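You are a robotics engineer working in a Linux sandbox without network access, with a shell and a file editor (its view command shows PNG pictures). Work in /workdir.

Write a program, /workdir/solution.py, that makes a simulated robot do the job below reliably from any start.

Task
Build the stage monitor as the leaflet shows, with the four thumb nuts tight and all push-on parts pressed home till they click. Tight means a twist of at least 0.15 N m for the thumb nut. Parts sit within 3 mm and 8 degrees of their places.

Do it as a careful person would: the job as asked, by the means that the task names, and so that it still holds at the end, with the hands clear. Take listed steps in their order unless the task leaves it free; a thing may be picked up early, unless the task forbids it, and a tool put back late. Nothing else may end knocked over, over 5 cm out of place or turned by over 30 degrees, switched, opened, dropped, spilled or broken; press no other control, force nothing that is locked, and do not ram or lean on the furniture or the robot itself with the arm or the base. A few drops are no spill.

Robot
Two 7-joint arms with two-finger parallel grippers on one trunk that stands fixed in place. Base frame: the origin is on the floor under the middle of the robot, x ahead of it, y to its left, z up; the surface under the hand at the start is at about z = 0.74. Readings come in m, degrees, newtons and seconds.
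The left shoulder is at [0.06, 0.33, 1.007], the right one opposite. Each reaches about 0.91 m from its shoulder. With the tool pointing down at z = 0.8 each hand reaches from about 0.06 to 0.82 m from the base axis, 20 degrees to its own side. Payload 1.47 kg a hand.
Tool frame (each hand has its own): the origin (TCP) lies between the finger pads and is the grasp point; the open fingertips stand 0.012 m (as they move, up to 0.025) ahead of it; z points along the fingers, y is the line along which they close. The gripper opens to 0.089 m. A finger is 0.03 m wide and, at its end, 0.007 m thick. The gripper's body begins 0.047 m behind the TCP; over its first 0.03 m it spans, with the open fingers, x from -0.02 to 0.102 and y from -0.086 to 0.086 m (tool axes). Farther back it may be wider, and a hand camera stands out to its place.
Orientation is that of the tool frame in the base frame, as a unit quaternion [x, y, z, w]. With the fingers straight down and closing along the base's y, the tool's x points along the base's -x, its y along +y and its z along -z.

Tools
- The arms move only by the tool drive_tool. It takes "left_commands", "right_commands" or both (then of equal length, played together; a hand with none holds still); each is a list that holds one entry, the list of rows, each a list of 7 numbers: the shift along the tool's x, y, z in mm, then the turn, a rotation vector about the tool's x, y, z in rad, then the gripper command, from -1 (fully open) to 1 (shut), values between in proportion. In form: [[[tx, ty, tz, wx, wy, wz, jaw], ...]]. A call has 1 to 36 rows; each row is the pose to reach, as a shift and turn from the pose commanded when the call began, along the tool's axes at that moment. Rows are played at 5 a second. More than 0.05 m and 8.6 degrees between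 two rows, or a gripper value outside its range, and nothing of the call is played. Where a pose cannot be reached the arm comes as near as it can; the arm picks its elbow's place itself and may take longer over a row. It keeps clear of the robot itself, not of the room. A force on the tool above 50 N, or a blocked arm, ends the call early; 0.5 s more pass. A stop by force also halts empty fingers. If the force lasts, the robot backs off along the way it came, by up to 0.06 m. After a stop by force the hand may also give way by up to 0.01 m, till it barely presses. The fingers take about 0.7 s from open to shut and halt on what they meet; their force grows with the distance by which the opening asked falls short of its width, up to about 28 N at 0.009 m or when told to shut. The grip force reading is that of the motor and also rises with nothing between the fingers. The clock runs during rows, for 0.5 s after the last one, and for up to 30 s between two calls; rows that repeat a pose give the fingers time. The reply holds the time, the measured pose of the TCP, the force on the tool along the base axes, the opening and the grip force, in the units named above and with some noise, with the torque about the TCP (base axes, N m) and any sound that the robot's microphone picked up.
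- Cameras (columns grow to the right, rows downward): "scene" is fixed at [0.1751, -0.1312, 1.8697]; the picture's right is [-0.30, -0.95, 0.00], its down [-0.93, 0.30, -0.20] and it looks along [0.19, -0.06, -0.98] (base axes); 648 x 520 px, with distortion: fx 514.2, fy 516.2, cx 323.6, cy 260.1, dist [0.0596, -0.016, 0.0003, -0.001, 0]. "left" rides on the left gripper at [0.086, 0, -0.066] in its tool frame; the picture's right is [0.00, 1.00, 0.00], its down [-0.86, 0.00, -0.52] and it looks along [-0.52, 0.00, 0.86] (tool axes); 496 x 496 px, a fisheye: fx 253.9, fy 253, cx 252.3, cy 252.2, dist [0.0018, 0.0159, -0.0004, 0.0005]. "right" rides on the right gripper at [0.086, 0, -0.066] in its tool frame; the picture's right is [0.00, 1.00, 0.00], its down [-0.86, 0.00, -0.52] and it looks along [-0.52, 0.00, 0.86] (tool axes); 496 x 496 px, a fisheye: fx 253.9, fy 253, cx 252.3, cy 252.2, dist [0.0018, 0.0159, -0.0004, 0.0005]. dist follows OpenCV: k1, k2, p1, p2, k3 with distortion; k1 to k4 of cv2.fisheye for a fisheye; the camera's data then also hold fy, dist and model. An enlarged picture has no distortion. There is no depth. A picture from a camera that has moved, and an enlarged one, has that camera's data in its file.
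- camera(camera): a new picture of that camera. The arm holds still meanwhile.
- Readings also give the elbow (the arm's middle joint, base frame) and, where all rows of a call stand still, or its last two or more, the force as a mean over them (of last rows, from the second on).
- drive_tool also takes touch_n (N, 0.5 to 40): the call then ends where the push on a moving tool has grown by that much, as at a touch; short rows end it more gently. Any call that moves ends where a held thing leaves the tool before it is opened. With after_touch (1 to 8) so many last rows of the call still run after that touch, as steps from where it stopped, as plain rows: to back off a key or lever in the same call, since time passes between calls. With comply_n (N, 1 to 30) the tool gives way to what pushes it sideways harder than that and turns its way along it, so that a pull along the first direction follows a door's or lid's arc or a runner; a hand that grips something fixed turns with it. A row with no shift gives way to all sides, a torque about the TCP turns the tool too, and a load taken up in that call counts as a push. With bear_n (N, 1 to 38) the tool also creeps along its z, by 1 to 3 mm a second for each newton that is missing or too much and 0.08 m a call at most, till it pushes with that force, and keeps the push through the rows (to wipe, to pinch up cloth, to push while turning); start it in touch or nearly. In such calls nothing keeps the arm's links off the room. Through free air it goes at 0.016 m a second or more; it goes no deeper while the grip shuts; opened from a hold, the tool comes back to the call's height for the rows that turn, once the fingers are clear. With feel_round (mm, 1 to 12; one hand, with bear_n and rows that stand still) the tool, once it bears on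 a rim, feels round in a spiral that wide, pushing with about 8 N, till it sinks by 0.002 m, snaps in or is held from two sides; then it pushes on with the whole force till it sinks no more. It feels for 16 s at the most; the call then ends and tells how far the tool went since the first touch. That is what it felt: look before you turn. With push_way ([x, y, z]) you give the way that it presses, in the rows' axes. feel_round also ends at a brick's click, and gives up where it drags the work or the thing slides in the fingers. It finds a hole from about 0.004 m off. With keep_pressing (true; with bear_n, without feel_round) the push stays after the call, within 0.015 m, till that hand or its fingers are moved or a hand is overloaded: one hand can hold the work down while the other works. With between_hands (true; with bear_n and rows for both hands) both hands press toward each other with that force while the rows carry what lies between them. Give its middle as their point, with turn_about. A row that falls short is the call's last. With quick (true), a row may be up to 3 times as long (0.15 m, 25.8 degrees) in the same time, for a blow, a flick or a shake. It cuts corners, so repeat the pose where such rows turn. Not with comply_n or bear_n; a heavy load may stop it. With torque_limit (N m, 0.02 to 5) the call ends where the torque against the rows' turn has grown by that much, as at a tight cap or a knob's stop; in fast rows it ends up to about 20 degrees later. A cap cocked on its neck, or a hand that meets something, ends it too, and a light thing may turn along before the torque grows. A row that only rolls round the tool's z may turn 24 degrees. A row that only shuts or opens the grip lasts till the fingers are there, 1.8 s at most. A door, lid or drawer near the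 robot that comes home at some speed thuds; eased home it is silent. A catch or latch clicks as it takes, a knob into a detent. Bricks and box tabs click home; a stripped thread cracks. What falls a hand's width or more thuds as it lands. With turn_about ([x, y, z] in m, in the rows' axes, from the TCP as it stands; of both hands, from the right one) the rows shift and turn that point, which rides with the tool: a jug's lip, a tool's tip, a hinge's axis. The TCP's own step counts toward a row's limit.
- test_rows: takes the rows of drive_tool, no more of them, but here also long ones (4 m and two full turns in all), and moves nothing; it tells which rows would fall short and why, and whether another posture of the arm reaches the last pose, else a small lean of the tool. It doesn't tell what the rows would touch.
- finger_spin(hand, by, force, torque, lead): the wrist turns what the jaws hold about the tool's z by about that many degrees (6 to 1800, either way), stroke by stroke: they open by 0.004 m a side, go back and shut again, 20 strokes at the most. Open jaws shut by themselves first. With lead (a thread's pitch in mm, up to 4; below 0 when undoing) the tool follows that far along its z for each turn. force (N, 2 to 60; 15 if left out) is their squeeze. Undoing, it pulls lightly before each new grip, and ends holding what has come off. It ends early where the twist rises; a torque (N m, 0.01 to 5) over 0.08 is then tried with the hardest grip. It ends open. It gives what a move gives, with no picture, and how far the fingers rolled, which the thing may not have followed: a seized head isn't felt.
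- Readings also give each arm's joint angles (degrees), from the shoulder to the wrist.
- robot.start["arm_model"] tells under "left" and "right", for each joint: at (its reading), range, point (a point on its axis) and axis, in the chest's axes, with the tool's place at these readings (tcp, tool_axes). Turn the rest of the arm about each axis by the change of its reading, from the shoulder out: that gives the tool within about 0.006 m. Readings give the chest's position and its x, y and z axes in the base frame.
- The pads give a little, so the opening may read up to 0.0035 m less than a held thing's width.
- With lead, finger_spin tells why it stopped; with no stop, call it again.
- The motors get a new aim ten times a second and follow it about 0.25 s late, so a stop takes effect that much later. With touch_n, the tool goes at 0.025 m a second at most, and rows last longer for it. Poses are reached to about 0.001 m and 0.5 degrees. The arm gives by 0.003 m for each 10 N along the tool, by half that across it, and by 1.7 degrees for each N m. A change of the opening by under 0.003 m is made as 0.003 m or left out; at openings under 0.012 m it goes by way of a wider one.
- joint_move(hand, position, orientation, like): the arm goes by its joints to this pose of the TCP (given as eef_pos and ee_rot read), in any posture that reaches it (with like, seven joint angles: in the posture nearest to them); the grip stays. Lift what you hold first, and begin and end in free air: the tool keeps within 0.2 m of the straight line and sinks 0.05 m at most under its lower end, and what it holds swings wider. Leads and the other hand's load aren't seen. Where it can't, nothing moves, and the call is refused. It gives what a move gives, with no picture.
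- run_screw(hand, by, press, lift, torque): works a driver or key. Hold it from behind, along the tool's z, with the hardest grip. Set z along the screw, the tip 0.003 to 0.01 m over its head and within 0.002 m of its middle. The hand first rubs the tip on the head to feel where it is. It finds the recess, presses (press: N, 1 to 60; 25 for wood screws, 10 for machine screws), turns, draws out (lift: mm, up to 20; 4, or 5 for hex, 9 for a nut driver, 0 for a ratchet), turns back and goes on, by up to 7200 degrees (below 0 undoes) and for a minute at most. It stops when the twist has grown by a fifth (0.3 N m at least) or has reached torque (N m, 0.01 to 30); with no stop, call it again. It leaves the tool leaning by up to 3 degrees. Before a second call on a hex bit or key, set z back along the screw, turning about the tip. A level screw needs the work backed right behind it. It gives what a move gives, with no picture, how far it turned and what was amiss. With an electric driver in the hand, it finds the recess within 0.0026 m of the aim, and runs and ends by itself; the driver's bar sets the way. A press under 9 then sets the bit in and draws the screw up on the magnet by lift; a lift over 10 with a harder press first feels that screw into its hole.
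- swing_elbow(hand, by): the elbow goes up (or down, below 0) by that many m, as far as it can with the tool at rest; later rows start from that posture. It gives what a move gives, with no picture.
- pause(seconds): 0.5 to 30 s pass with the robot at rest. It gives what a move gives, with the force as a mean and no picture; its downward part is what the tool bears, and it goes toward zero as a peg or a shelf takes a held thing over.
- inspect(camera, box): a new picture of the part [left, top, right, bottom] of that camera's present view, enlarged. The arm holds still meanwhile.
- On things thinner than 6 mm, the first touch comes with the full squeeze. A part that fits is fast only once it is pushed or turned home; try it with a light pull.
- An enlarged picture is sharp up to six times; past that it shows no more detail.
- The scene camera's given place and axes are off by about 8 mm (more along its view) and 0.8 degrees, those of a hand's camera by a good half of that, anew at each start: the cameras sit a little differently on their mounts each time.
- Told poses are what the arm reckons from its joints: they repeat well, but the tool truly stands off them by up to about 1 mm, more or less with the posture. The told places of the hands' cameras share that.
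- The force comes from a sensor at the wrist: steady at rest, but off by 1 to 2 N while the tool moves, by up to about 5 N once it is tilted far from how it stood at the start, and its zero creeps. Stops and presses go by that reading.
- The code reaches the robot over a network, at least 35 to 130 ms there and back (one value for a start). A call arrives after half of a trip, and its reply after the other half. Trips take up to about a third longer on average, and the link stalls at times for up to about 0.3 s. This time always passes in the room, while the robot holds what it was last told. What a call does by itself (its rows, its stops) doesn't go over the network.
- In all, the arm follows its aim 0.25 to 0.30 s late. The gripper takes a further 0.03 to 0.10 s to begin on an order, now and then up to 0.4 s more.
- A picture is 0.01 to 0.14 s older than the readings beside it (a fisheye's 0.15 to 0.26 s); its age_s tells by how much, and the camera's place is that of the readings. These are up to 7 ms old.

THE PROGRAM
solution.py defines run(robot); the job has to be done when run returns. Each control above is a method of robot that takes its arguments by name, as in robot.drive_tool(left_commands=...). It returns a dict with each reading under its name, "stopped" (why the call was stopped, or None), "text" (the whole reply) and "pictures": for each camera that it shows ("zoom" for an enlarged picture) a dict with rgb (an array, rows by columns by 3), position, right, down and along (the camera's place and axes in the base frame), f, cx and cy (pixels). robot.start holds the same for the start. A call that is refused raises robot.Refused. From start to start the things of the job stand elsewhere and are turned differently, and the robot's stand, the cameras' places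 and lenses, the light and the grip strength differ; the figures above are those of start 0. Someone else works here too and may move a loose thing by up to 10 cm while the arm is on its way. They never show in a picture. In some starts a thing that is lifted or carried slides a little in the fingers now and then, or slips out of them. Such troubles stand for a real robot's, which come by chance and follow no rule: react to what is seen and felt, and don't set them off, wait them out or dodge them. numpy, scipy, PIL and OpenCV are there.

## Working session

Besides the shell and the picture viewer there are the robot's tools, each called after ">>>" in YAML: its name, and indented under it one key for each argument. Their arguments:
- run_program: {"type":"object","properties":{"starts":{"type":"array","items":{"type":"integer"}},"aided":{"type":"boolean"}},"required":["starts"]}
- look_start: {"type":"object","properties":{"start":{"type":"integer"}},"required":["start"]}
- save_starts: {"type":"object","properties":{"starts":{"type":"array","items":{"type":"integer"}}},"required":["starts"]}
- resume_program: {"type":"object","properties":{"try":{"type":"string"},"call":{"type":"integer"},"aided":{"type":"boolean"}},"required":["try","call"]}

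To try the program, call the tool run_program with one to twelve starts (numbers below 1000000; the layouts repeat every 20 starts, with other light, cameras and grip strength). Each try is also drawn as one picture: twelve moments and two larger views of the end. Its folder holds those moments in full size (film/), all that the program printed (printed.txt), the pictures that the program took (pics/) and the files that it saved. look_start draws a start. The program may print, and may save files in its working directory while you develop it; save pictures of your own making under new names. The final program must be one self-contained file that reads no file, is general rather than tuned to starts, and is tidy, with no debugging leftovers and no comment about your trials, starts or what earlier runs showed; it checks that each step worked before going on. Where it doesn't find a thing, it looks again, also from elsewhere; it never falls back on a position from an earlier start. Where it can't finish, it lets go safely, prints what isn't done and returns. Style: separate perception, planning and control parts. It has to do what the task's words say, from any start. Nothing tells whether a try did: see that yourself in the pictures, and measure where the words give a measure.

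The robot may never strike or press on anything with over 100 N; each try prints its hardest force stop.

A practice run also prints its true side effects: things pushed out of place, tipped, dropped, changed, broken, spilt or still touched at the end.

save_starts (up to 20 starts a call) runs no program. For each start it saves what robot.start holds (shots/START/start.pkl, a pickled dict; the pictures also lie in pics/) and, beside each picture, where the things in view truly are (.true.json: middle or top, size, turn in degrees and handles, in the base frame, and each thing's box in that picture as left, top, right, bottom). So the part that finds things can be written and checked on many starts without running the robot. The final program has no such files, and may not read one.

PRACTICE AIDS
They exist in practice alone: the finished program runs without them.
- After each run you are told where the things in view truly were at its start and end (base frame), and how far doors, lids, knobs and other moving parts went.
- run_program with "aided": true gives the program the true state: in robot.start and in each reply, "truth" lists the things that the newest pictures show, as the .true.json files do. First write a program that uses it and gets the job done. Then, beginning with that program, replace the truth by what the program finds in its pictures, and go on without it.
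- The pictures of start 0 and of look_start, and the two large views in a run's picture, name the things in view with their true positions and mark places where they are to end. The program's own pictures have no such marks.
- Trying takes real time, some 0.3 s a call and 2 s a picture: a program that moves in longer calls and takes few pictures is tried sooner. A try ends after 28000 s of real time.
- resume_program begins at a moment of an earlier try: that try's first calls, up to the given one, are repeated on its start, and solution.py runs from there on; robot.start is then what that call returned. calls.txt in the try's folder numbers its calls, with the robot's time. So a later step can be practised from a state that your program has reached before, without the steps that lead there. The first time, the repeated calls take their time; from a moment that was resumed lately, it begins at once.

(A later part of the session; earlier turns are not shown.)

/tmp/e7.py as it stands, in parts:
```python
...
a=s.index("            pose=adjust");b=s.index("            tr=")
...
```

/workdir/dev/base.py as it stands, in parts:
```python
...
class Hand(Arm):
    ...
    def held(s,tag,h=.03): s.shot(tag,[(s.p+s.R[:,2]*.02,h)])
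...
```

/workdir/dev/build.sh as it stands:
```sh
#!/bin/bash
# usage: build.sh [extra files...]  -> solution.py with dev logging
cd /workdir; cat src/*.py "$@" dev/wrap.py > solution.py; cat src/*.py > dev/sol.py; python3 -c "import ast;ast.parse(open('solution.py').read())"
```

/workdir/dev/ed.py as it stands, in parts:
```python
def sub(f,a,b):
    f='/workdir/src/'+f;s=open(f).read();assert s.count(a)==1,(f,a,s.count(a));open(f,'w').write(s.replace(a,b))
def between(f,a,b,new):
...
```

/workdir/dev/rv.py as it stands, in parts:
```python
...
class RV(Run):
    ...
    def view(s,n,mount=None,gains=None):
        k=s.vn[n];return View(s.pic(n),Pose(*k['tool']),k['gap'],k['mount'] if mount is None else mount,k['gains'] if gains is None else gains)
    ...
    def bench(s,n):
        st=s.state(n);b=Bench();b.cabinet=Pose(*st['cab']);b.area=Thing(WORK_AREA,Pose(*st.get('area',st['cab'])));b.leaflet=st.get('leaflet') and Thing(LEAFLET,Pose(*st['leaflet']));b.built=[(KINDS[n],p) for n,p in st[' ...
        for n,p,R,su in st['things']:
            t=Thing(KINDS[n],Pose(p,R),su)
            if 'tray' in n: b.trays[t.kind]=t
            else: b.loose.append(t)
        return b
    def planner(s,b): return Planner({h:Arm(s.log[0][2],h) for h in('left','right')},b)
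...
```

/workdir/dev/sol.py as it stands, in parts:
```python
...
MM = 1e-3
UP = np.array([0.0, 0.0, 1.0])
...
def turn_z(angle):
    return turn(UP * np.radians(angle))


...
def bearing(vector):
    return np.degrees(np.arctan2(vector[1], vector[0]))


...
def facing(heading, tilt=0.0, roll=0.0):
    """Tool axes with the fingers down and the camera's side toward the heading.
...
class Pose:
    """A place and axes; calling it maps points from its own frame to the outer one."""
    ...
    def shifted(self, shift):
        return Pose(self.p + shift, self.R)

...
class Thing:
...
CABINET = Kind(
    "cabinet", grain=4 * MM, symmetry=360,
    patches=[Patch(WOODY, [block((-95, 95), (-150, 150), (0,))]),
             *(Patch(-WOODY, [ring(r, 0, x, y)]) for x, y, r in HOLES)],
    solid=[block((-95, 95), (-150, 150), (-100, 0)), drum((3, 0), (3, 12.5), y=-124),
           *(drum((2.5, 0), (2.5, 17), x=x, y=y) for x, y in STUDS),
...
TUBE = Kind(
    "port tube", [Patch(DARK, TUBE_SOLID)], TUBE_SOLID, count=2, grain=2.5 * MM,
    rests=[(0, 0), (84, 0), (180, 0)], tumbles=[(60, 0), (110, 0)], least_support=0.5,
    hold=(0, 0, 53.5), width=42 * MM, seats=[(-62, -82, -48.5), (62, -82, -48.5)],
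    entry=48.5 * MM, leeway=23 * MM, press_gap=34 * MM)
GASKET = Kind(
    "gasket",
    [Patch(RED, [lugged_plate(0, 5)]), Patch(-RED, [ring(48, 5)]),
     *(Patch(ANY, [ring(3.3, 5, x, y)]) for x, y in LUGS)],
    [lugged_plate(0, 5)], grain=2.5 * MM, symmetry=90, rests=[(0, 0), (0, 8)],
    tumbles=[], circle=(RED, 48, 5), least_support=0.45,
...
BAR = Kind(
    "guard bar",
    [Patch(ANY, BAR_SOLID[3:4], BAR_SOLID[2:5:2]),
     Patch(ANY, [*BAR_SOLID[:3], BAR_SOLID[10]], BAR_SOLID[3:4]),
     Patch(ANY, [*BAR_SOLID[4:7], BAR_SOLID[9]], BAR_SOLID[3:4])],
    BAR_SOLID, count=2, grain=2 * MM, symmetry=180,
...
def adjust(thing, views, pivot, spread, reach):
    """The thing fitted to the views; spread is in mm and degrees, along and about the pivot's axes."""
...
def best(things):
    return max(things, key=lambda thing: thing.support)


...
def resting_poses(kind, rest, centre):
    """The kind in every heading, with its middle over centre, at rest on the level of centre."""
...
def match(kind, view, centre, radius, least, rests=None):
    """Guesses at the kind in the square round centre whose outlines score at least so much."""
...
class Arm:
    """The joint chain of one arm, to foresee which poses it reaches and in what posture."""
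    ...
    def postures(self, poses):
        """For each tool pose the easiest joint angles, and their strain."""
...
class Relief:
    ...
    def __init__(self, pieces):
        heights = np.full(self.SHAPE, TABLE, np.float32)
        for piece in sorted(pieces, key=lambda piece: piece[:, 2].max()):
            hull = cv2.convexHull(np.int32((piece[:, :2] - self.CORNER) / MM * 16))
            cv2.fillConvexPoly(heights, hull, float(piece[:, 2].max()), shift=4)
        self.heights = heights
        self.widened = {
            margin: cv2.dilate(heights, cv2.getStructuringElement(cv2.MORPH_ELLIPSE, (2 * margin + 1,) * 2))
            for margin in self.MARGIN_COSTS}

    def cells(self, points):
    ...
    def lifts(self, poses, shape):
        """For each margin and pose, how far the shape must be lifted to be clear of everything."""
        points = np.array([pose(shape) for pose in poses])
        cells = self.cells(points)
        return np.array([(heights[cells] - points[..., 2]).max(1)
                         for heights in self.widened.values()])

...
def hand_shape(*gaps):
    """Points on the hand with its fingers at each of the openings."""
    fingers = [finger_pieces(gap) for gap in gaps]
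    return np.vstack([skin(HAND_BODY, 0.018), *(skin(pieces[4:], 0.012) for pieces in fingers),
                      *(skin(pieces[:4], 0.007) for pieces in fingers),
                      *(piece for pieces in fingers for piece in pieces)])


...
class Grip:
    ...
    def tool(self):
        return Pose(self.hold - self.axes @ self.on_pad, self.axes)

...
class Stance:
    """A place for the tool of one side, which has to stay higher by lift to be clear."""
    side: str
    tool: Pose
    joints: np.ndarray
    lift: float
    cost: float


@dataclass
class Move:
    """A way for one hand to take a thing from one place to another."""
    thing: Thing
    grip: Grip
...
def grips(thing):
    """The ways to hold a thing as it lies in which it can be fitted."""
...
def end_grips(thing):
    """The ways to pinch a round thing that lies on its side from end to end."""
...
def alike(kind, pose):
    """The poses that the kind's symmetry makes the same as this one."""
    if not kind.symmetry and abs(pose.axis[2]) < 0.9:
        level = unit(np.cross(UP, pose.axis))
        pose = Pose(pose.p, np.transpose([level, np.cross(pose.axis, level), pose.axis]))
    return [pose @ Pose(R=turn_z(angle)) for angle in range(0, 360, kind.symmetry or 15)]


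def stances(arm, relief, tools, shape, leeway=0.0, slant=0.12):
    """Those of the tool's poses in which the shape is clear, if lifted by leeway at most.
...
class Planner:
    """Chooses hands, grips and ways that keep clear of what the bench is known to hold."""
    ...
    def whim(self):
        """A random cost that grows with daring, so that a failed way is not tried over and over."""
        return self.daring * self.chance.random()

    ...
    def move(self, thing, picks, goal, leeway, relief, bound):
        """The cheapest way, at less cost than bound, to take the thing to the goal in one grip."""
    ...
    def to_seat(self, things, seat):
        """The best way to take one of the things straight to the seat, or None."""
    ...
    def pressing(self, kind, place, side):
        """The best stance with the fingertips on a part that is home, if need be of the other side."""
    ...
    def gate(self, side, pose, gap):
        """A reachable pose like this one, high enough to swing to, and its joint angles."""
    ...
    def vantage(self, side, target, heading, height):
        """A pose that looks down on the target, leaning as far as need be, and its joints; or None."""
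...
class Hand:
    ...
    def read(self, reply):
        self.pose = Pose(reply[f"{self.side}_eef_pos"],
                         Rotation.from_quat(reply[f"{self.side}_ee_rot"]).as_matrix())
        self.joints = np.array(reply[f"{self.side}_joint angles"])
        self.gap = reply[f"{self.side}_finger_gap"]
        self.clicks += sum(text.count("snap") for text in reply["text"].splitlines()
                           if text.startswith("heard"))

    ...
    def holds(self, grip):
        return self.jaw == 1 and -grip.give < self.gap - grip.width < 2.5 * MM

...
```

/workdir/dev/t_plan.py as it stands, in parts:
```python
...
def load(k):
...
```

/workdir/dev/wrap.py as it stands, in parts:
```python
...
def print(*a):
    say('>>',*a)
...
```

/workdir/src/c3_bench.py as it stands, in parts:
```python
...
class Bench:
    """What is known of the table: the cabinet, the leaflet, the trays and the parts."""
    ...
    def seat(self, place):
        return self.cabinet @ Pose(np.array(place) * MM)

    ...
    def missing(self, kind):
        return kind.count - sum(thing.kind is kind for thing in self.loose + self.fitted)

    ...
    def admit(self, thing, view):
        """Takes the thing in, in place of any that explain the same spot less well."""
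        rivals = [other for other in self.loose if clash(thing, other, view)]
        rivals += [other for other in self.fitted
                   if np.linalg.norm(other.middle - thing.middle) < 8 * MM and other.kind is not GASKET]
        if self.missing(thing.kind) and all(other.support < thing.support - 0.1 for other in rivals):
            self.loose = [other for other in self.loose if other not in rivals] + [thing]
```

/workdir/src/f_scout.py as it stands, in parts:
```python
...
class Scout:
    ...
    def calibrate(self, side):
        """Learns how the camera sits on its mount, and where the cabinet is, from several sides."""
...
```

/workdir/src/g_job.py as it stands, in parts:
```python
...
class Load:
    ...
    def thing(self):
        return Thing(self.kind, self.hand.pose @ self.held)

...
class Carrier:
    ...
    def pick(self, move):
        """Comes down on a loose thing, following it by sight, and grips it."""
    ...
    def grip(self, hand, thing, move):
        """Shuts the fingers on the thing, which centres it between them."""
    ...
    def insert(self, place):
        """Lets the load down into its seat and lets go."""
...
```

```bash
cd /workdir && cat src/c1_view.py; sed -n 1,84p src/c2_find.py
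```

```text
# ======================================================================================
# Perception
# ======================================================================================

class View:
    """One picture of a hand's camera, with the lens and the fingers that show in it."""

    def __init__(self, picture, tool, gap, mount, gains):
        axes = np.transpose([picture["right"], picture["down"], picture["along"]])
        told = Pose(picture["position"], Rotation.from_matrix(axes).as_matrix())
        self.tool, self.camera = tool, told.nudged(mount)
        self.gap, self.gains, self.rgb = gap, np.float32(gains), picture["rgb"]
        self.focal = np.array([picture["f"], picture.get("fy", picture["f"])])
        self.centre = np.array([picture["cx"], picture["cy"]])
        self.fisheye = picture["dist"] if picture.get("model") == "fisheye" else None

    def pixels(self, points):
        """Where points given in the camera's frame appear."""
        if self.fisheye is None:
            return points[..., :2] / np.maximum(points[..., 2:], 1e-6) * self.focal + self.centre
        radius = np.maximum(np.hypot(points[..., 0], points[..., 1]), 1e-9)
        angle = np.arctan2(radius, points[..., 2])
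        bent = angle * np.polyval([*self.fisheye[::-1], 1], angle ** 2)
        return points[..., :2] * (bent / radius)[..., None] * self.focal + self.centre

    def project(self, points):
        return self.pixels(self.camera.local(points))

    def colours(self, pixels):
        """Balanced colours at a 2-D array of pixels."""
        return cv2.remap(self.rgb, np.float32(pixels), None, cv2.INTER_LINEAR) * self.gains

    def frames(self, pixels):
        """Which pixels lie in the picture."""
        inside = ((pixels > 1) & (pixels < np.array(self.rgb.shape[1::-1]) - 2)).all(-1)
        if self.fisheye is not None:
            inside &= np.linalg.norm((pixels - self.centre) / self.focal, axis=-1) < 1.05
        return inside

    def unhidden(self, points, margin=1.5 * MM):
        """Which points, given in the camera's frame, are clear of the hand itself."""
        to_camera = self.camera.inverse() @ self.tool
        flat = points[..., :2] / np.maximum(points[..., 2:], 1e-6)
        clear = flat[..., 1] < 0.7
        for piece in map(to_camera, finger_pieces(self.gap)):
            clear &= beyond_hull(piece[:, :2] / piece[:, 2:], flat) > margin / 0.11
        return clear


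def beyond_hull(corners, points):
    """About how far 2-D points lie outside the convex hull of corners; below 0 within it."""
    hull = corners[cv2.convexHull(np.float32(corners), returnPoints=False)[:, 0]]
    normals = unit(np.roll(hull, -1, 0) - hull) @ [[0, -1], [1, 0]]
    return (points @ normals.T - (hull * normals).sum(1)).max(-1)


def outline(pieces, eye, spacing, behind=()):
    """Points on the silhouette of convex pieces, and the outward direction at each."""
    middle = np.vstack(pieces).mean(0)
    sight = Pose(eye, turn_onto(UP, unit(middle - eye)))
    step = spacing / np.linalg.norm(middle - eye)

    def flatten(points):
        local = sight.local(points)
        return local[:, :2] / np.maximum(local[:, 2:], 1e-3)

    flats, found = [flatten(piece) for piece in (*pieces, *behind)], []
    for piece, flat in zip(pieces, flats):
        order = cv2.convexHull(np.float32(flat), returnPoints=False)[:, 0]
        order = np.r_[order, order[0]]
        sides = np.diff(flat[order], axis=0)
        run = np.r_[0, np.cumsum(np.linalg.norm(sides, axis=1))]
        count = int(np.clip(run[-1] / step, 16, 120))
        at = (np.arange(count) + 0.5) * run[-1] / count
        points = np.transpose([np.interp(at, run, column) for column in piece[order].T])
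        side = np.searchsorted(run, at) - 1
        normals = unit(sides[side]) @ [[0, -1], [1, 0]]
        outside = flatten(points) + normals * step * 0.4
        keep = np.ones(count, bool)
        for other in flats:
            if other is not flat:
                keep &= beyond_hull(other, outside) > 0
        outward = unit(np.cross(points - eye, np.diff(piece[order], axis=0)[side]))
        outward *= np.sign((outward * (normals @ sight.R.T[:2])).sum(1))[:, None]
        found.append(np.c_[points, outward][keep])
    found = np.vstack(found)
    return found[:, :3], found[:, 3:]


class Edges:
    """The edges that a view shows near the outlines of patches that stand at a given pose."""

    def __init__(self, view, patches, seen, reach):
        self.view = view
        found = [self.search(patch, seen, reach) for patch in patches
                 if patch.shows_to(seen.inverse().p)]
        self.points, self.normals, self.levels, self.found = map(np.concatenate, zip(*found))
        self.weights = np.concatenate([np.full(len(f[0]), 1 / (len(f[0]) + 30)) for f in found])

    def search(self, patch, seen, reach):
        view = self.view
        points, outward = outline(patch.pieces, seen.inverse().p, 1.2 * MM, patch.behind)
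        here, outward = seen(points), outward @ seen.R.T
        pixels = view.pixels(here)
        across = (view.pixels(here + outward * 1e-4) - pixels) / 1e-4
        keep = view.frames(pixels) & view.unhidden(here)
        points, pixels, across = points[keep], pixels[keep], across[keep]
        if not len(points):
            return points, pixels, np.zeros(0), np.zeros(0, bool)
        along = view.pixels(here[keep] + np.cross(unit(here), outward)[keep] * 1e-4) - pixels
        normals = unit(along) @ [[0, -1], [1, 0]]
        normals /= (normals * across).sum(1)[:, None]
        pixel = 1 / np.median(np.linalg.norm(across, axis=1))
        step = max(0.6 * pixel, reach / 16)
        reach = max(reach, 2.5 * pixel, 1.2 * MM * patch.slack)
        offsets = np.arange(-reach - 3 * step, reach + 3.5 * step, step)
        probes = pixels[:, None] + offsets[:, None] * across[:, None]
        rgb = sum(view.colours(probes + k * unit(along)[:, None]) for k in (-1.5, 0, 1.5)) / 3
        rgb = ndimage.gaussian_filter1d(rgb, 1.3, axis=1, mode="nearest")
        drop = -np.gradient(patch.tone.measure(rgb), axis=1) * 4
        if not patch.tone.signed:
            drop = np.linalg.norm(drop, axis=-1)
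        inner = drop[:, 1:-1]
        peaks = (inner >= drop[:, :-2]) & (inner > drop[:, 2:]) & (inner > 0.06)
        peaks &= view.frames(probes[:, 1:-1])
        merit = peaks * inner / (1 + (offsets[1:-1] / reach) ** 2 * 2)
        best, rows = merit.argmax(1) + 1, np.arange(len(points))
        before, top, after = (drop[rows, best + k] for k in (-1, 0, 1))
        shift = 0.5 * (before - after) / np.minimum(before - 2 * top + after, -1e-9)
        levels = (pixels * normals).sum(1) + offsets[best] + np.clip(shift, -1, 1) * step
        return points, normals / patch.slack, levels / patch.slack, peaks.any(1)

    def misses(self, seen):
        """How far each outline point lies outside its edge; a miss of 1 m where it has none."""
        pixels = self.view.pixels(seen(self.points))
        return np.where(self.found, (pixels * self.normals).sum(1) - self.levels, 1.0)

    def support(self, seen):
        """The share of the visible outline that lies on an edge; small patches count more."""
        tolerance = 0.7 * np.maximum(np.linalg.norm(seen(self.points), axis=1) / self.view.focal[0], MM)
        return (abs(self.misses(seen)) < tolerance) @ self.weights / max(self.weights.sum(), 0.3)


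def fit_outlines(patches, views, place, spread, reach):
    """Finds the x for which place(view, x), a pose in the camera's frame, fits all views.

    spread holds how far each entry of x may be from 0. Gives x and, for each view, the
    share of the visible outline that lies on an edge.
    """
    spread = np.array(spread, float)
    x, moves = np.zeros(len(spread)), np.diag(spread)[spread > 0]
    reaches = [reach]
    while reaches[-1] > 1.3 * MM or len(reaches) < 3:
        reaches.append(max(reaches[-1] * 0.6, 1.2 * MM))
    for reach in reaches:
        edges = [Edges(view, patches, place(view, x), reach) for view in views]

        def misses(x):
            return np.concatenate([e.misses(place(e.view, x)) for e in edges])

        miss = misses(x)
        J = np.transpose([(misses(x + move * 1e-3) - miss) * 1e3 for move in moves])
        so_far, step = x[spread > 0] / spread[spread > 0], np.zeros(len(moves))
        for scale in reach * np.array([1, 0.5, 0.3, 0.2, 0.2]):
            weights = (miss < 0.5) / (1 + ((miss + J @ step) / scale) ** 2) ** 2 / (5 * scale) ** 2
            step = -np.linalg.solve(J.T * weights @ J + np.eye(len(moves)),
                                    J.T * weights @ miss + so_far)
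        x = x + step @ moves
    return x, np.array([e.support(place(e.view, x)) for e in edges])


def adjust(thing, views, pivot, spread, reach):
    """The thing fitted to the views; spread is in mm and degrees, along and about the pivot's axes."""
    offset = pivot.inverse() @ thing.pose
    x, support = fit_outlines(thing.kind.looks(thing.pose), views,
                              lambda view, x: view.camera.inverse() @ pivot.nudged(x) @ offset,
                              np.r_[np.array(spread[:3]) * MM, np.radians(spread[3:])], reach)
    return Thing(thing.kind, pivot.nudged(x) @ offset, min(support.mean(), support[-1]))


def best(things):
    return max(things, key=lambda thing: thing.support)


def calibrate(views, cabinet, spread):
    """The camera's offset on its mount, and the cabinet's pose, from views at several headings."""
    def place(view, x):
        return view.camera.nudged(x[:6]).inverse() @ cabinet.nudged(x[6:])

    spreads = [0.01] * 3 + [0.02] * 3 + [spread, spread, 0, 0, 0, spread * 10]
    x, support = fit_outlines(CABINET.patches, views, place, spreads, 14 * MM)
    return x[:6], cabinet.nudged(x[6:]), support


def colour_gains(view, cabinet):
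    """Channel gains that give the baffle its usual colour."""
    points = cabinet(block(np.arange(-85, 86, 5), np.arange(-40, 6, 5), (0,)))
    pixels = view.project(points[view.unhidden(view.camera.local(points), 0.005)])
    return np.float32(view.gains * WOOD / np.median(view.colours(pixels[None])[0], axis=0))


def plan_view(view, centre, half, grain):
    """The picture laid on the level plane through centre, and where it shows that plane."""
    count = int(np.ceil(half / grain))
    ticks = (np.arange(4 * count + 2) - 2 * count - 0.5) * grain / 2
    x, y = np.meshgrid(ticks, ticks)
    points = view.camera.local(centre + np.dstack([x, y, np.zeros_like(x)]))
    pixels = view.pixels(points)
    rgb = cv2.resize(view.colours(pixels), None, fx=0.5, fy=0.5, interpolation=cv2.INTER_AREA)
    return rgb, view.frames(pixels[::2, ::2]) & view.unhidden(points[::2, ::2], 5 * MM)


def edge_directions(rgb, tone):
    """Per pixel a complex number of size up to 1: the way out of the tone's material.

    Where the tone has no sign, the two sides are alike, so the angle is doubled.
    """
    layers = np.maximum(tone.measure(rgb), tone.least)
    down, right = np.gradient(cv2.GaussianBlur(np.float32(layers), (0, 0), 1.1), axis=(0, 1))
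    slope = -(right + 1j * down)
    if not tone.signed:
        squared = (slope ** 2).mean(-1)
        return squared / (abs(squared) + 0.012 ** 2)
    return slope / np.hypot(abs(slope), 0.02)


def resting_poses(kind, rest, centre):
    """The kind in every heading, with its middle over centre, at rest on the level of centre."""
    tilt, lift = rest
    span = 360 if tilt % 180 else kind.symmetry
    count = int(np.ceil(np.radians(span) * kind.size / (2.4 * kind.grain))) or 1
    for yaw in np.arange(count) * span / count:
        R = turn_z(yaw) @ turn([np.radians(tilt), 0, 0])
        foot = 0 if kind is CABINET else (kind.corners @ R.T)[:, 2].min()
        yield Pose(centre - np.r_[(R @ kind.middle)[:2], foot - lift * MM], R)


def stencils(kind, pose, eye, plane, wing):
    """By tone, the edge directions that the kind would show in a plan view round plane."""
    def laid_flat(points):
        points = pose(points)
        flat = eye + (points - eye) * (plane[2] - eye[2]) / (points[:, 2:] - eye[2]) - plane
        return (flat[:, 0] + 1j * flat[:, 1]) / kind.grain

    patches = [patch for patch in kind.looks(pose) if patch.shows_to(pose.local(eye))]
    drawn = {patch.tone: np.zeros((2 * wing + 1,) * 2, complex) for patch in patches}
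    for patch in patches:
        points, outward = outline(patch.pieces, pose.local(eye), kind.grain, patch.behind)
        at = laid_flat(points)
        along = laid_flat(points + np.cross(unit(points - pose.local(eye)), outward) * MM) - at
        cells = [np.clip(np.rint(v).astype(int) + wing, 0, 2 * wing) for v in (at.imag, at.real)]
        across = 1j * along / abs(along)
        np.add.at(drawn[patch.tone], tuple(cells), across if patch.tone.signed else across ** 2)
    total = sum(abs(stencil).sum() for stencil in drawn.values())
    return {tone: stencil / total for tone, stencil in drawn.items()}


def two_layers(image):
    return np.float32(np.dstack([image.real, image.imag]))


def match(kind, view, centre, radius, least, rests=None):
    """Guesses at the kind in the square round centre whose outlines score at least so much."""
    plane = centre + UP * max(kind.middle[2], 0)
    wing = int(1.5 * kind.size / kind.grain) + 2
    rgb, shown = plan_view(view, plane, radius + wing * kind.grain, kind.grain)
    main = kind.patches[0].tone
    if main.signed and (shown & (main.measure(rgb) > main.least + 0.08)).sum() < 20:
        return []
    fields = {tone: two_layers(edge_directions(rgb, tone) * shown)
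              for tone in {patch.tone for patch in (*kind.patches, *kind.lying)}}
    guesses = []
    for rest in rests or kind.rests:
        poses = list(resting_poses(kind, rest, centre))
        scores = np.array([
            sum(cv2.matchTemplate(fields[tone], two_layers(stencil), cv2.TM_CCORR)
                for tone, stencil in stencils(kind, pose, view.camera.p, plane, wing).items())
            for pose in poses])
        peaks = scores >= ndimage.maximum_filter(scores, (9, 7, 7), mode=("wrap", "nearest", "nearest"))
        for k, i, j in np.argwhere(peaks & (scores > least)):
            shift = (np.array([j, i]) - scores.shape[1] // 2) * kind.grain
            guesses.append(Thing(kind, poses[k].shifted([*shift, 0]), scores[k, i, j]))
    return sorted(guesses, key=lambda guess: -guess.support)
```

```bash
cd /workdir && cat src/*.py > dev/sol.py && awk '{n=length($0); if(n>100)a++; if(n>105)b++; if(n>110)c++} END{print a,b,c}' dev/sol.py; awk 'length($0)>105{print FILENAME":"FNR": "$0}' src/*.py | cut -c1-175; cat > /tmp/unused.py <<'E'
import ast,re,collections
s=open('/workdir/dev/sol.py').read();t=ast.parse(s)
words=collections.Counter(re.findall(r'\w+',s))
for n in ast.walk(t):
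    names=[]
    if isinstance(n,(ast.FunctionDef,ast.ClassDef)): names=[n.name]
    if isinstance(n,ast.Name) and isinstance(n.ctx,ast.Store): names=[n.id]
    if isinstance(n,ast.Attribute) and isinstance(n.ctx,ast.Store): names=[n.attr]
    if isinstance(n,ast.alias): names=[n.asname or n.name]
    for x in names:
        if words[x]<2 and not x.startswith('__'): print('unused',x,getattr(n,'lineno',0))
for f in ast.walk(t):
    if isinstance(f,ast.FunctionDef):
        st={n.id for n in ast.walk(f) if isinstance(n,ast.Name) and isinstance(n.ctx,ast.Store)}|{a.arg for a in f.args.args}
        ld={n.id for n in ast.walk(f) if isinstance(n,ast.Name) and isinstance(n.ctx,ast.Load)}
        for x in st-ld-{'_','self'}: print('local unused',f.name,x)
E
python3 /tmp/unused.py
```

```text
46 10 2
src/c2_find.py:98:         radii = np.linalg.norm(((rays - np.r_[middle, 1]) @ turn_z(angle))[:, :2] / (minor, major), axis=1)
src/c3_bench.py:127:         fits = [adjust(start, [view], Pose(start.middle), (2, 2, 1.5, 1, 1, 1), 4 * MM) for start in starts]
src/d2_plan.py:14:             margin: cv2.dilate(heights, cv2.getStructuringElement(cv2.MORPH_ELLIPSE, (2 * margin + 1,) * 2))
src/d2_plan.py:181:     joints, strain = arm.postures([tool.shifted(UP * rise) for rise in (0, 0.07) for tool, _, _ in clear])
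src/d2_plan.py:278:                     first = self.move(thing, picks, pose, leeway, relief, min(bound, 12 + 3 * self.daring))
src/d2_plan.py:296:         ways = [replace(grip, hold=kind.middle, width=width, give=width - 6 * MM) for grip in grips(ball)]
src/d2_plan.py:346:             narrow = kind is BAR and abs(stance.tool.R[:, 0] @ seat.R[:, 0]) > 0.75  # they might roll off
src/d2_plan.py:409:         poses = [Pose(target + lean @ (UP * (height - target[2]) / lean[2, 2] - 0.02 * R[:, 0]), lean @ R)
src/f_scout.py:41:             guesses = match(CABINET, camera.wide, centre, 0.22, 0.2 if bench.built else 0.35) if camera else []
src/g_job.py:345:         state = "in its seat but not shown to be fast" if (kind, place) in builder.bench.built else "not fitted"
```

```bash
cd /workdir && cp dev/sol.py /tmp/before.py && awk 'length($0)>100 && length($0)<=105{print FILENAME":"FNR": "$0}' src/*.py | cut -c5-175
```

```text
b_things.py:82:         grazing = 0 if np.ptp(heights) else 0.3 * np.hypot(*eye[:2])  # edge-on, a face is a mere line
c1_view.py:140:         tolerance = 0.7 * np.maximum(np.linalg.norm(seen(self.points), axis=1) / self.view.focal[0], MM)
c1_view.py:173:     """The thing fitted to the views; spread is in mm and degrees, along and about the pivot's axes."""
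c2_find.py:78:         peaks = scores >= ndimage.maximum_filter(scores, (9, 7, 7), mode=("wrap", "nearest", "nearest"))
c2_find.py:86:     """For each blob that may be the plate's circle, leaning any way, the poses that would explain it."""
c2_find.py:157:     fits = [adjust(start, views, Pose(start.middle), (5, 5, 5, 15, 15, 15), 4 * MM) for start in starts]
c3_bench.py:102:         kind = replace(CABINET, patches=[replace(patch, behind=hiding) for patch in CABINET.patches])
c3_bench.py:180:                 thing = best(adjust(guess, [view], Pose(guess.middle), (8, 8, 15, 10, 10, 10), 10 * MM)
c3_bench.py:217:                    if np.linalg.norm(other.middle - thing.middle) < 8 * MM and other.kind is not GASKET]
c3_bench.py:218:         if self.missing(thing.kind) and all(other.support < thing.support - 0.1 for other in rivals):
d2_plan.py:18:         columns, rows = np.moveaxis(np.rint((points[..., :2] - self.CORNER) / MM).astype(int), -1, 0)
d2_plan.py:154:                  depth * MM, 0, spare * MM, abs(along - 22) / 25 + (7 - depth) / 4 + (10 - spare) * 0.2)
d2_plan.py:225:                 found = stances(self.arms[side], relief, [pose @ grip.tool for pose in poses], shape,
d2_plan.py:242:                     cost = grip.cost + pick.cost + put.cost + abs(pick.joints - put.joints).max() / 400
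d2_plan.py:259:         trays = sorted(self.bench.trays.values(), key=lambda tray: tray.kind is not TRAYS[kind.side])
d2_plan.py:271:         picks = [pick for pick in self.picks(thing, grips(thing) + end_grips(thing), relief) if pick[1]]
d2_plan.py:272:         leeway = (12 if kind.size < 0.02 and thing.tilt > 135 else 3) * MM  # the leaning pads are wider
d2_plan.py:322:             puts = stances(self.arms[taker], relief, [pose @ other.tool for pose in alike(BAR, seat)],
d2_plan.py:325:                 put = min(puts, key=lambda put: put.cost + abs(put.joints - take.joints).max() / 400)
d2_plan.py:336:         """The best stance with the fingertips on a part that is home, if need be of the other side."""
d2_plan.py:341:         found = [stance for arm in self.arms.values() for stance in stances(arm, relief, tools, shape)]
d2_plan.py:385:         found = arm.easiest([pose.shifted(inward * distance) for distance in np.arange(0, 0.2, 0.025)])
d2_plan.py:391:         """The poses and joint angles by which a hand leaves the cabinet and the far tray to the other.
d2_plan.py:396:         pose, joints = self.gate(side, Pose((0.3, middle - 0.43 * arm.mirror, 1.05), facing(180)), 0)
d2_plan.py:405:         """A pose that looks down on the target, leaning as far as need be, and its joints; or None."""
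e_hand.py:24:         """Calls a control that leads to aim, if that is known; tells why it stopped early, if so."""
e_hand.py:109:         """Turns what is between the fingers clockwise for a while; tells if the torque was reached."""
e_hand.py:160:         """Goes to the goal over whatever is in the way; load holds points of what the hand holds."""
e_hand.py:174:         """Draws a hand gently out of what it has met: up, along its fingers or toward its shoulder."""
f_scout.py:15:     TRAY_VIEWS = [(0, 0.03, 180, 1.05), (0, 0, 0, 1.0), (-0.1, 0.15, 180, 1.0), (0.1, 0.15, 180, 1.0),
f_scout.py:62:         mount, cabinet, support = calibrate(views, bench.cabinet, 2 * MM if self.calibrated else 10 * MM)
f_scout.py:146:         """The extra support that a shiny part needs if it has tumbled, as glints can look like that.
g_job.py:74:         if views and self.planner.daring:  # it was seen a moment ago; a wall or a rim may now hide it
g_job.py:85:             spin = turn_z(np.degrees(np.arctan2(twist[1, 0] - twist[0, 1], twist[0, 0] + twist[1, 1])))
g_job.py:141:             slid = best(adjust(Thing(load.kind, thing.pose.shifted(-UP * slide * MM)), [view], pivot,
g_job.py:289:         stance, seat = self.planner.pressing(kind, place, self.crew.working.side), self.bench.seat(place)
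```

```bash
cd /workdir && cat > /tmp/e2.py <<'E'
import sys,re,glob
def brk(f,start,at,indent=None):
    """break the line that contains `start` before `at`, aligning with the open bracket"""
    p='/workdir/src/'+f;L=open(p).read().split('\n');I=[i for i,l in enumerate(L) if start in l];assert len(I)==1,(f,start,len(I))
    l=L[I[0]];k=l.rindex(at);st=[]
    for j,c in enumerate(l[:k]):
        if c in '([{': st.append(j)
        if c in ')]}': st and st.pop()
    ind=indent if indent is not None else (st[-1]+1 if st else len(l)-len(l.lstrip()))
    L[I[0]:I[0]+1]=[l[:k].rstrip(),' '*ind+l[k:]];open(p,'w').write('\n'.join(L))
def up(f,comment):
    p='/workdir/src/'+f;L=open(p).read().split('\n');I=[i for i,l in enumerate(L) if l.endswith('  # '+comment)];assert len(I)==1,(f,comment)
    l=L[I[0]];ind=len(l)-len(l.lstrip());L[I[0]:I[0]+1]=[' '*ind+'# '+comment[0].upper()+comment[1:]+'.',l[:-len(comment)-4]];open(p,'w').write('\n'.join(L))
sys.path.insert(0,'/workdir/dev')
from ed import sub
up('b_things.py','edge-on, a face is a mere line')
sub('c1_view.py','''        tolerance = 0.7 * np.maximum(np.linalg.norm(seen(self.points), axis=1) / self.view.focal[0], MM)
''','''        pixel = np.linalg.norm(seen(self.points), axis=1) / self.view.focal[0]
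        tolerance = 0.7 * np.maximum(pixel, MM)
''')
sub('c1_view.py',"in mm and degrees, along and about the pivot's axes.","in mm and degrees, in the pivot's axes.")
brk('c2_find.py','peaks = scores >=','mode=')
sub('c2_find.py',"For each blob that may be the plate's circle, leaning any way, the poses that would explain it.","For each blob that may be the plate's circle, leaning any way, the poses that explain it.")
sub('c2_find.py','''        radii = np.linalg.norm(((rays - np.r_[middle, 1]) @ turn_z(angle))[:, :2] / (minor, major), axis=1)
''','''        spokes = (rays - np.r_[middle, 1]) @ turn_z(angle)
        radii = np.linalg.norm(spokes[:, :2] / (minor, major), axis=1)
''')
brk('c2_find.py','fits = [adjust(start, views','for start')
sub('c3_bench.py','''        kind = replace(CABINET, patches=[replace(patch, behind=hiding) for patch in CABINET.patches])
''','''        patches = [replace(patch, behind=hiding) for patch in CABINET.patches]
        kind = replace(CABINET, patches=patches)
''')
brk('c3_bench.py','fits = [adjust(start, [view]','for start')
sub('c3_bench.py','''                thing = best(adjust(guess, [view], Pose(guess.middle), (8, 8, 15, 10, 10, 10), 10 * MM)
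                             for guess in guesses)
''','''                thing = best(adjust(guess, [view], Pose(guess.middle), (8, 8, 15, 10, 10, 10),
                                    10 * MM) for guess in guesses)
''')
sub('c3_bench.py','''        rivals += [other for other in self.fitted
                   if np.linalg.norm(other.middle - thing.middle) < 8 * MM and other.kind is not GASKET]
        if self.missing(thing.kind) and all(other.support < thing.support - 0.1 for other in rivals):
''','''        rivals += [other for other in self.fitted if other.kind is not GASKET
                   and np.linalg.norm(other.middle - thing.middle) < 8 * MM]
        if self.missing(thing.kind) and all(thing.support > one.support + 0.1 for one in rivals):
''')
sub('d2_plan.py','''        self.widened = {
            margin: cv2.dilate(heights, cv2.getStructuringElement(cv2.MORPH_ELLIPSE, (2 * margin + 1,) * 2))
            for margin in self.MARGIN_COSTS}
''','''        discs = [cv2.getStructuringElement(cv2.MORPH_ELLIPSE, (2 * margin + 1,) * 2)
                 for margin in self.MARGIN_COSTS]
        self.widened = [cv2.dilate(heights, disc) for disc in discs]
''')
sub('d2_plan.py','''        return np.array([(heights[cells] - points[..., 2]).max(1)
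                         for heights in self.widened.values()])''','''        return np.array([(heights[cells] - points[..., 2]).max(1) for heights in self.widened])''')
sub('d2_plan.py','''        columns, rows = np.moveaxis(np.rint((points[..., :2] - self.CORNER) / MM).astype(int), -1, 0)
''','''        cells = np.rint((points[..., :2] - self.CORNER) / MM).astype(int)
        columns, rows = np.moveaxis(cells, -1, 0)
''')
brk('d2_plan.py','abs(along - 22) / 25','abs(along - 22)')
brk('d2_plan.py','joints, strain = arm.postures([tool.shifted','for rise')
sub('d2_plan.py','''                found = stances(self.arms[side], relief, [pose @ grip.tool for pose in poses], shape,
                                1.2 * MM,''','''                found = stances(self.arms[side], relief, [pose @ grip.tool for pose in poses],
                                shape, 1.2 * MM,''')
sub('d2_plan.py','''                    cost = grip.cost + pick.cost + put.cost + abs(pick.joints - put.joints).max() / 400
''','''                    cost = grip.cost + pick.cost + put.cost + pick.travel(put)
''')
sub('d2_plan.py','put.cost + abs(put.joints - take.joints).max() / 400)','put.cost + take.travel(put))')
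sub('d2_plan.py','''    lift: float
    cost: float

''','''    lift: float
    cost: float

    def travel(self, other):
        """The cost of going from here to the other stance."""
        return abs(self.joints - other.joints).max() / 400

''')
brk('d2_plan.py','trays = sorted(self.bench','key=')
sub('d2_plan.py','''        picks = [pick for pick in self.picks(thing, grips(thing) + end_grips(thing), relief) if pick[1]]
        leeway = (12 if kind.size < 0.02 and thing.tilt > 135 else 3) * MM  # the leaning pads are wider
''','''        ways = grips(thing) + end_grips(thing)
        picks = [(grip, choices) for grip, choices in self.picks(thing, ways, relief) if choices]
        # Leaning pads reach lower than a small part does, so that one may have to fall a little.
        leeway = (12 if kind.size < 0.02 and thing.tilt > 135 else 3) * MM
''')
brk('d2_plan.py','first = self.move(thing, picks, pose','min(bound')
brk('d2_plan.py','ways = [replace(grip, hold=kind.middle','for grip')
sub('d2_plan.py','''            puts = stances(self.arms[taker], relief, [pose @ other.tool for pose in alike(BAR, seat)],
                           hand_shape(BAR.width, other.gap), BAR.leeway)
''','''            tools = [pose @ other.tool for pose in alike(BAR, seat)]
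            puts = stances(self.arms[taker], relief, tools, hand_shape(BAR.width, other.gap),
                           BAR.leeway)
''')
sub('d2_plan.py',"on a part that is home, if need be of the other side.","on a part that is home; that side is preferred.")
brk('d2_plan.py','found = [stance for arm in','for stance in')
sub('d2_plan.py','''            narrow = kind is BAR and abs(stance.tool.R[:, 0] @ seat.R[:, 0]) > 0.75  # they might roll off
            return stance.cost + 1.5 * (stance.side != side) + 3 * narrow + self.whim()''','''            may_roll_off = kind is BAR and abs(stance.tool.R[:, 0] @ seat.R[:, 0]) > 0.75
            return stance.cost + 1.5 * (stance.side != side) + 3 * may_roll_off + self.whim()''')
sub('d2_plan.py','inward * distance) for distance in np.arange(0, 0.2','inward * step) for step in np.arange(0, 0.2')
sub('d2_plan.py','The poses and joint angles by which a hand leaves the cabinet and the far tray to the other.','The poses and joint angles by which a hand gets out of the other one\'s way.')
sub('d2_plan.py','''        pose, joints = self.gate(side, Pose((0.3, middle - 0.43 * arm.mirror, 1.05), facing(180)), 0)
''','''        drawn_in = Pose((0.3, middle - 0.43 * arm.mirror, 1.05), facing(180))
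        pose, joints = self.gate(side, drawn_in, 0)
''')
sub('d2_plan.py','A pose that looks down on the target, leaning as far as need be, and its joints; or None.','A pose that looks down on the target, leaning if need be, and its joints; or None.')
sub('d2_plan.py','''        poses = [Pose(target + lean @ (UP * (height - target[2]) / lean[2, 2] - 0.02 * R[:, 0]), lean @ R)
                 for lean in leans]''','''        poses = [Pose(target, lean @ R) @ Pose((-0.02, 0, (target[2] - height) / lean[2, 2]))
                 for lean in leans]''')
sub('e_hand.py','Calls a control that leads to aim, if that is known; tells why it stopped early, if so.','Calls a control that leads to aim (None if unknown); tells why it stopped, if it did.')
sub('e_hand.py','Turns what is between the fingers clockwise for a while; tells if the torque was reached.','Turns what the fingers hold clockwise for a while; tells if the torque was reached.')
sub('e_hand.py','load holds points of what the hand holds.','load is points of what is held.')
sub('e_hand.py','Draws a hand gently out of what it has met: up, along its fingers or toward its shoulder.','Draws a hand gently out of what it has met: up, backward or toward its shoulder.')
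sub('f_scout.py','''    TRAY_VIEWS = [(0, 0.03, 180, 1.05), (0, 0, 0, 1.0), (-0.1, 0.15, 180, 1.0), (0.1, 0.15, 180, 1.0),
                  (0.14, -0.1, 180, 1.0), (-0.14, -0.1, 90, 1.0), (0, 0, -90, 0.96)]''','''    TRAY_VIEWS = [(0, 0.03, 180, 1.05), (0, 0, 0, 1.0), (-0.1, 0.15, 180, 1.0),
                  (0.1, 0.15, 180, 1.0), (0.14, -0.1, 180, 1.0), (-0.14, -0.1, 90, 1.0),
                  (0, 0, -90, 0.96)]''')
sub('f_scout.py','''            guesses = match(CABINET, camera.wide, centre, 0.22, 0.2 if bench.built else 0.35) if camera else []
''','''            if camera is None:
                continue
            guesses = match(CABINET, camera.wide, centre, 0.22, 0.2 if bench.built else 0.35)
''')
sub('f_scout.py','''        mount, cabinet, support = calibrate(views, bench.cabinet, 2 * MM if self.calibrated else 10 * MM)
''','''        spread = 2 * MM if self.calibrated else 10 * MM
        mount, cabinet, support = calibrate(views, bench.cabinet, spread)
''')
sub('f_scout.py','The extra support that a shiny part needs if it has tumbled, as glints can look like that.','The extra support that a tumbled shiny part needs, as glints can look like one.')
sub('g_job.py','''        if views and self.planner.daring:  # it was seen a moment ago; a wall or a rim may now hide it
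            return thing
''','''        if views and self.planner.daring:
            return thing  # it was seen a moment ago; a wall or a rim may now hide it
''')
sub('g_job.py','''            spin = turn_z(np.degrees(np.arctan2(twist[1, 0] - twist[0, 1], twist[0, 0] + twist[1, 1])))
''','''            spin = turn_z(bearing((twist[0, 0] + twist[1, 1], twist[1, 0] - twist[0, 1])))
''')
sub('g_job.py','''            slid = best(adjust(Thing(load.kind, thing.pose.shifted(-UP * slide * MM)), [view], pivot,
                               np.multiply(spread, 2), 5 * MM) for slide in (0, 3, 6))
''','''            starts = [Thing(load.kind, thing.pose.shifted(-UP * slide * MM)) for slide in (0, 3, 6)]
            slid = best(adjust(start, [view], pivot, np.multiply(spread, 2), 5 * MM)
                        for start in starts)
''')
sub('g_job.py','''        stance, seat = self.planner.pressing(kind, place, self.crew.working.side), self.bench.seat(place)
''','''        seat = self.bench.seat(place)
        stance = self.planner.pressing(kind, place, self.crew.working.side)
''')
sub('g_job.py','''        state = "in its seat but not shown to be fast" if (kind, place) in builder.bench.built else "not fitted"
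''','''        seated = (kind, place) in builder.bench.built
        state = "in its seat but not shown to be fast" if seated else "not fitted"
''')
E
python3 /tmp/e2.py && cat src/*.py > dev/sol.py && awk 'length($0)>100{print FILENAME":"FNR": "$0}' src/*.py; python3 /tmp/unused.py; grep -n widened dev/*.py | grep -v "^dev/sol.py"; cat > /tmp/t2.py <<'E'
import sys,pickle,importlib.util;sys.path.insert(0,'/workdir/dev');sys.path.insert(0,'/tmp')
import numpy as np, sol, before
s=pickle.load(open('/workdir/shots/0/start.pkl','rb'))
out=[]
for M in(sol,before):
    arms={k:M.Arm(s,k) for k in M.TRAYS};b=M.Bench();p=M.Planner(arms,b);b.cabinet=M.Pose((.44,-.2,M.CABINET_TOP));b.area=M.Thing(M.WORK_AREA,b.cabinet)
    r=[p.vantage('right',np.array(t),h,1.0) for t,h in(((.75,-.8,.745),180),((.5,-.3,.84),60),((.8,-.4,.745),-120))]
    t=M.Thing(M.TUBE,next(M.resting_poses(M.TUBE,(84,0),np.array((.5,-.55,.745)))));b.loose=[t];m=p.to_seat([t],b.seat(M.TUBE.seats[0]))
    out.append(np.r_[np.concatenate([np.r_[a.p,a.R.ravel(),j] for a,j in filter(None,r)]),m.cost,m.put.tool.p])
print(abs(out[0]-out[1]).max(),len(out[0]))
E
dev/py /tmp/t2.py
```

```text
0.0 61
```

```bash
cd /workdir && dev/build.sh dev/probe.py && df -h /workdir | tail -1
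```

```text
/dev/vda        252G   19G   64G  23% /
```

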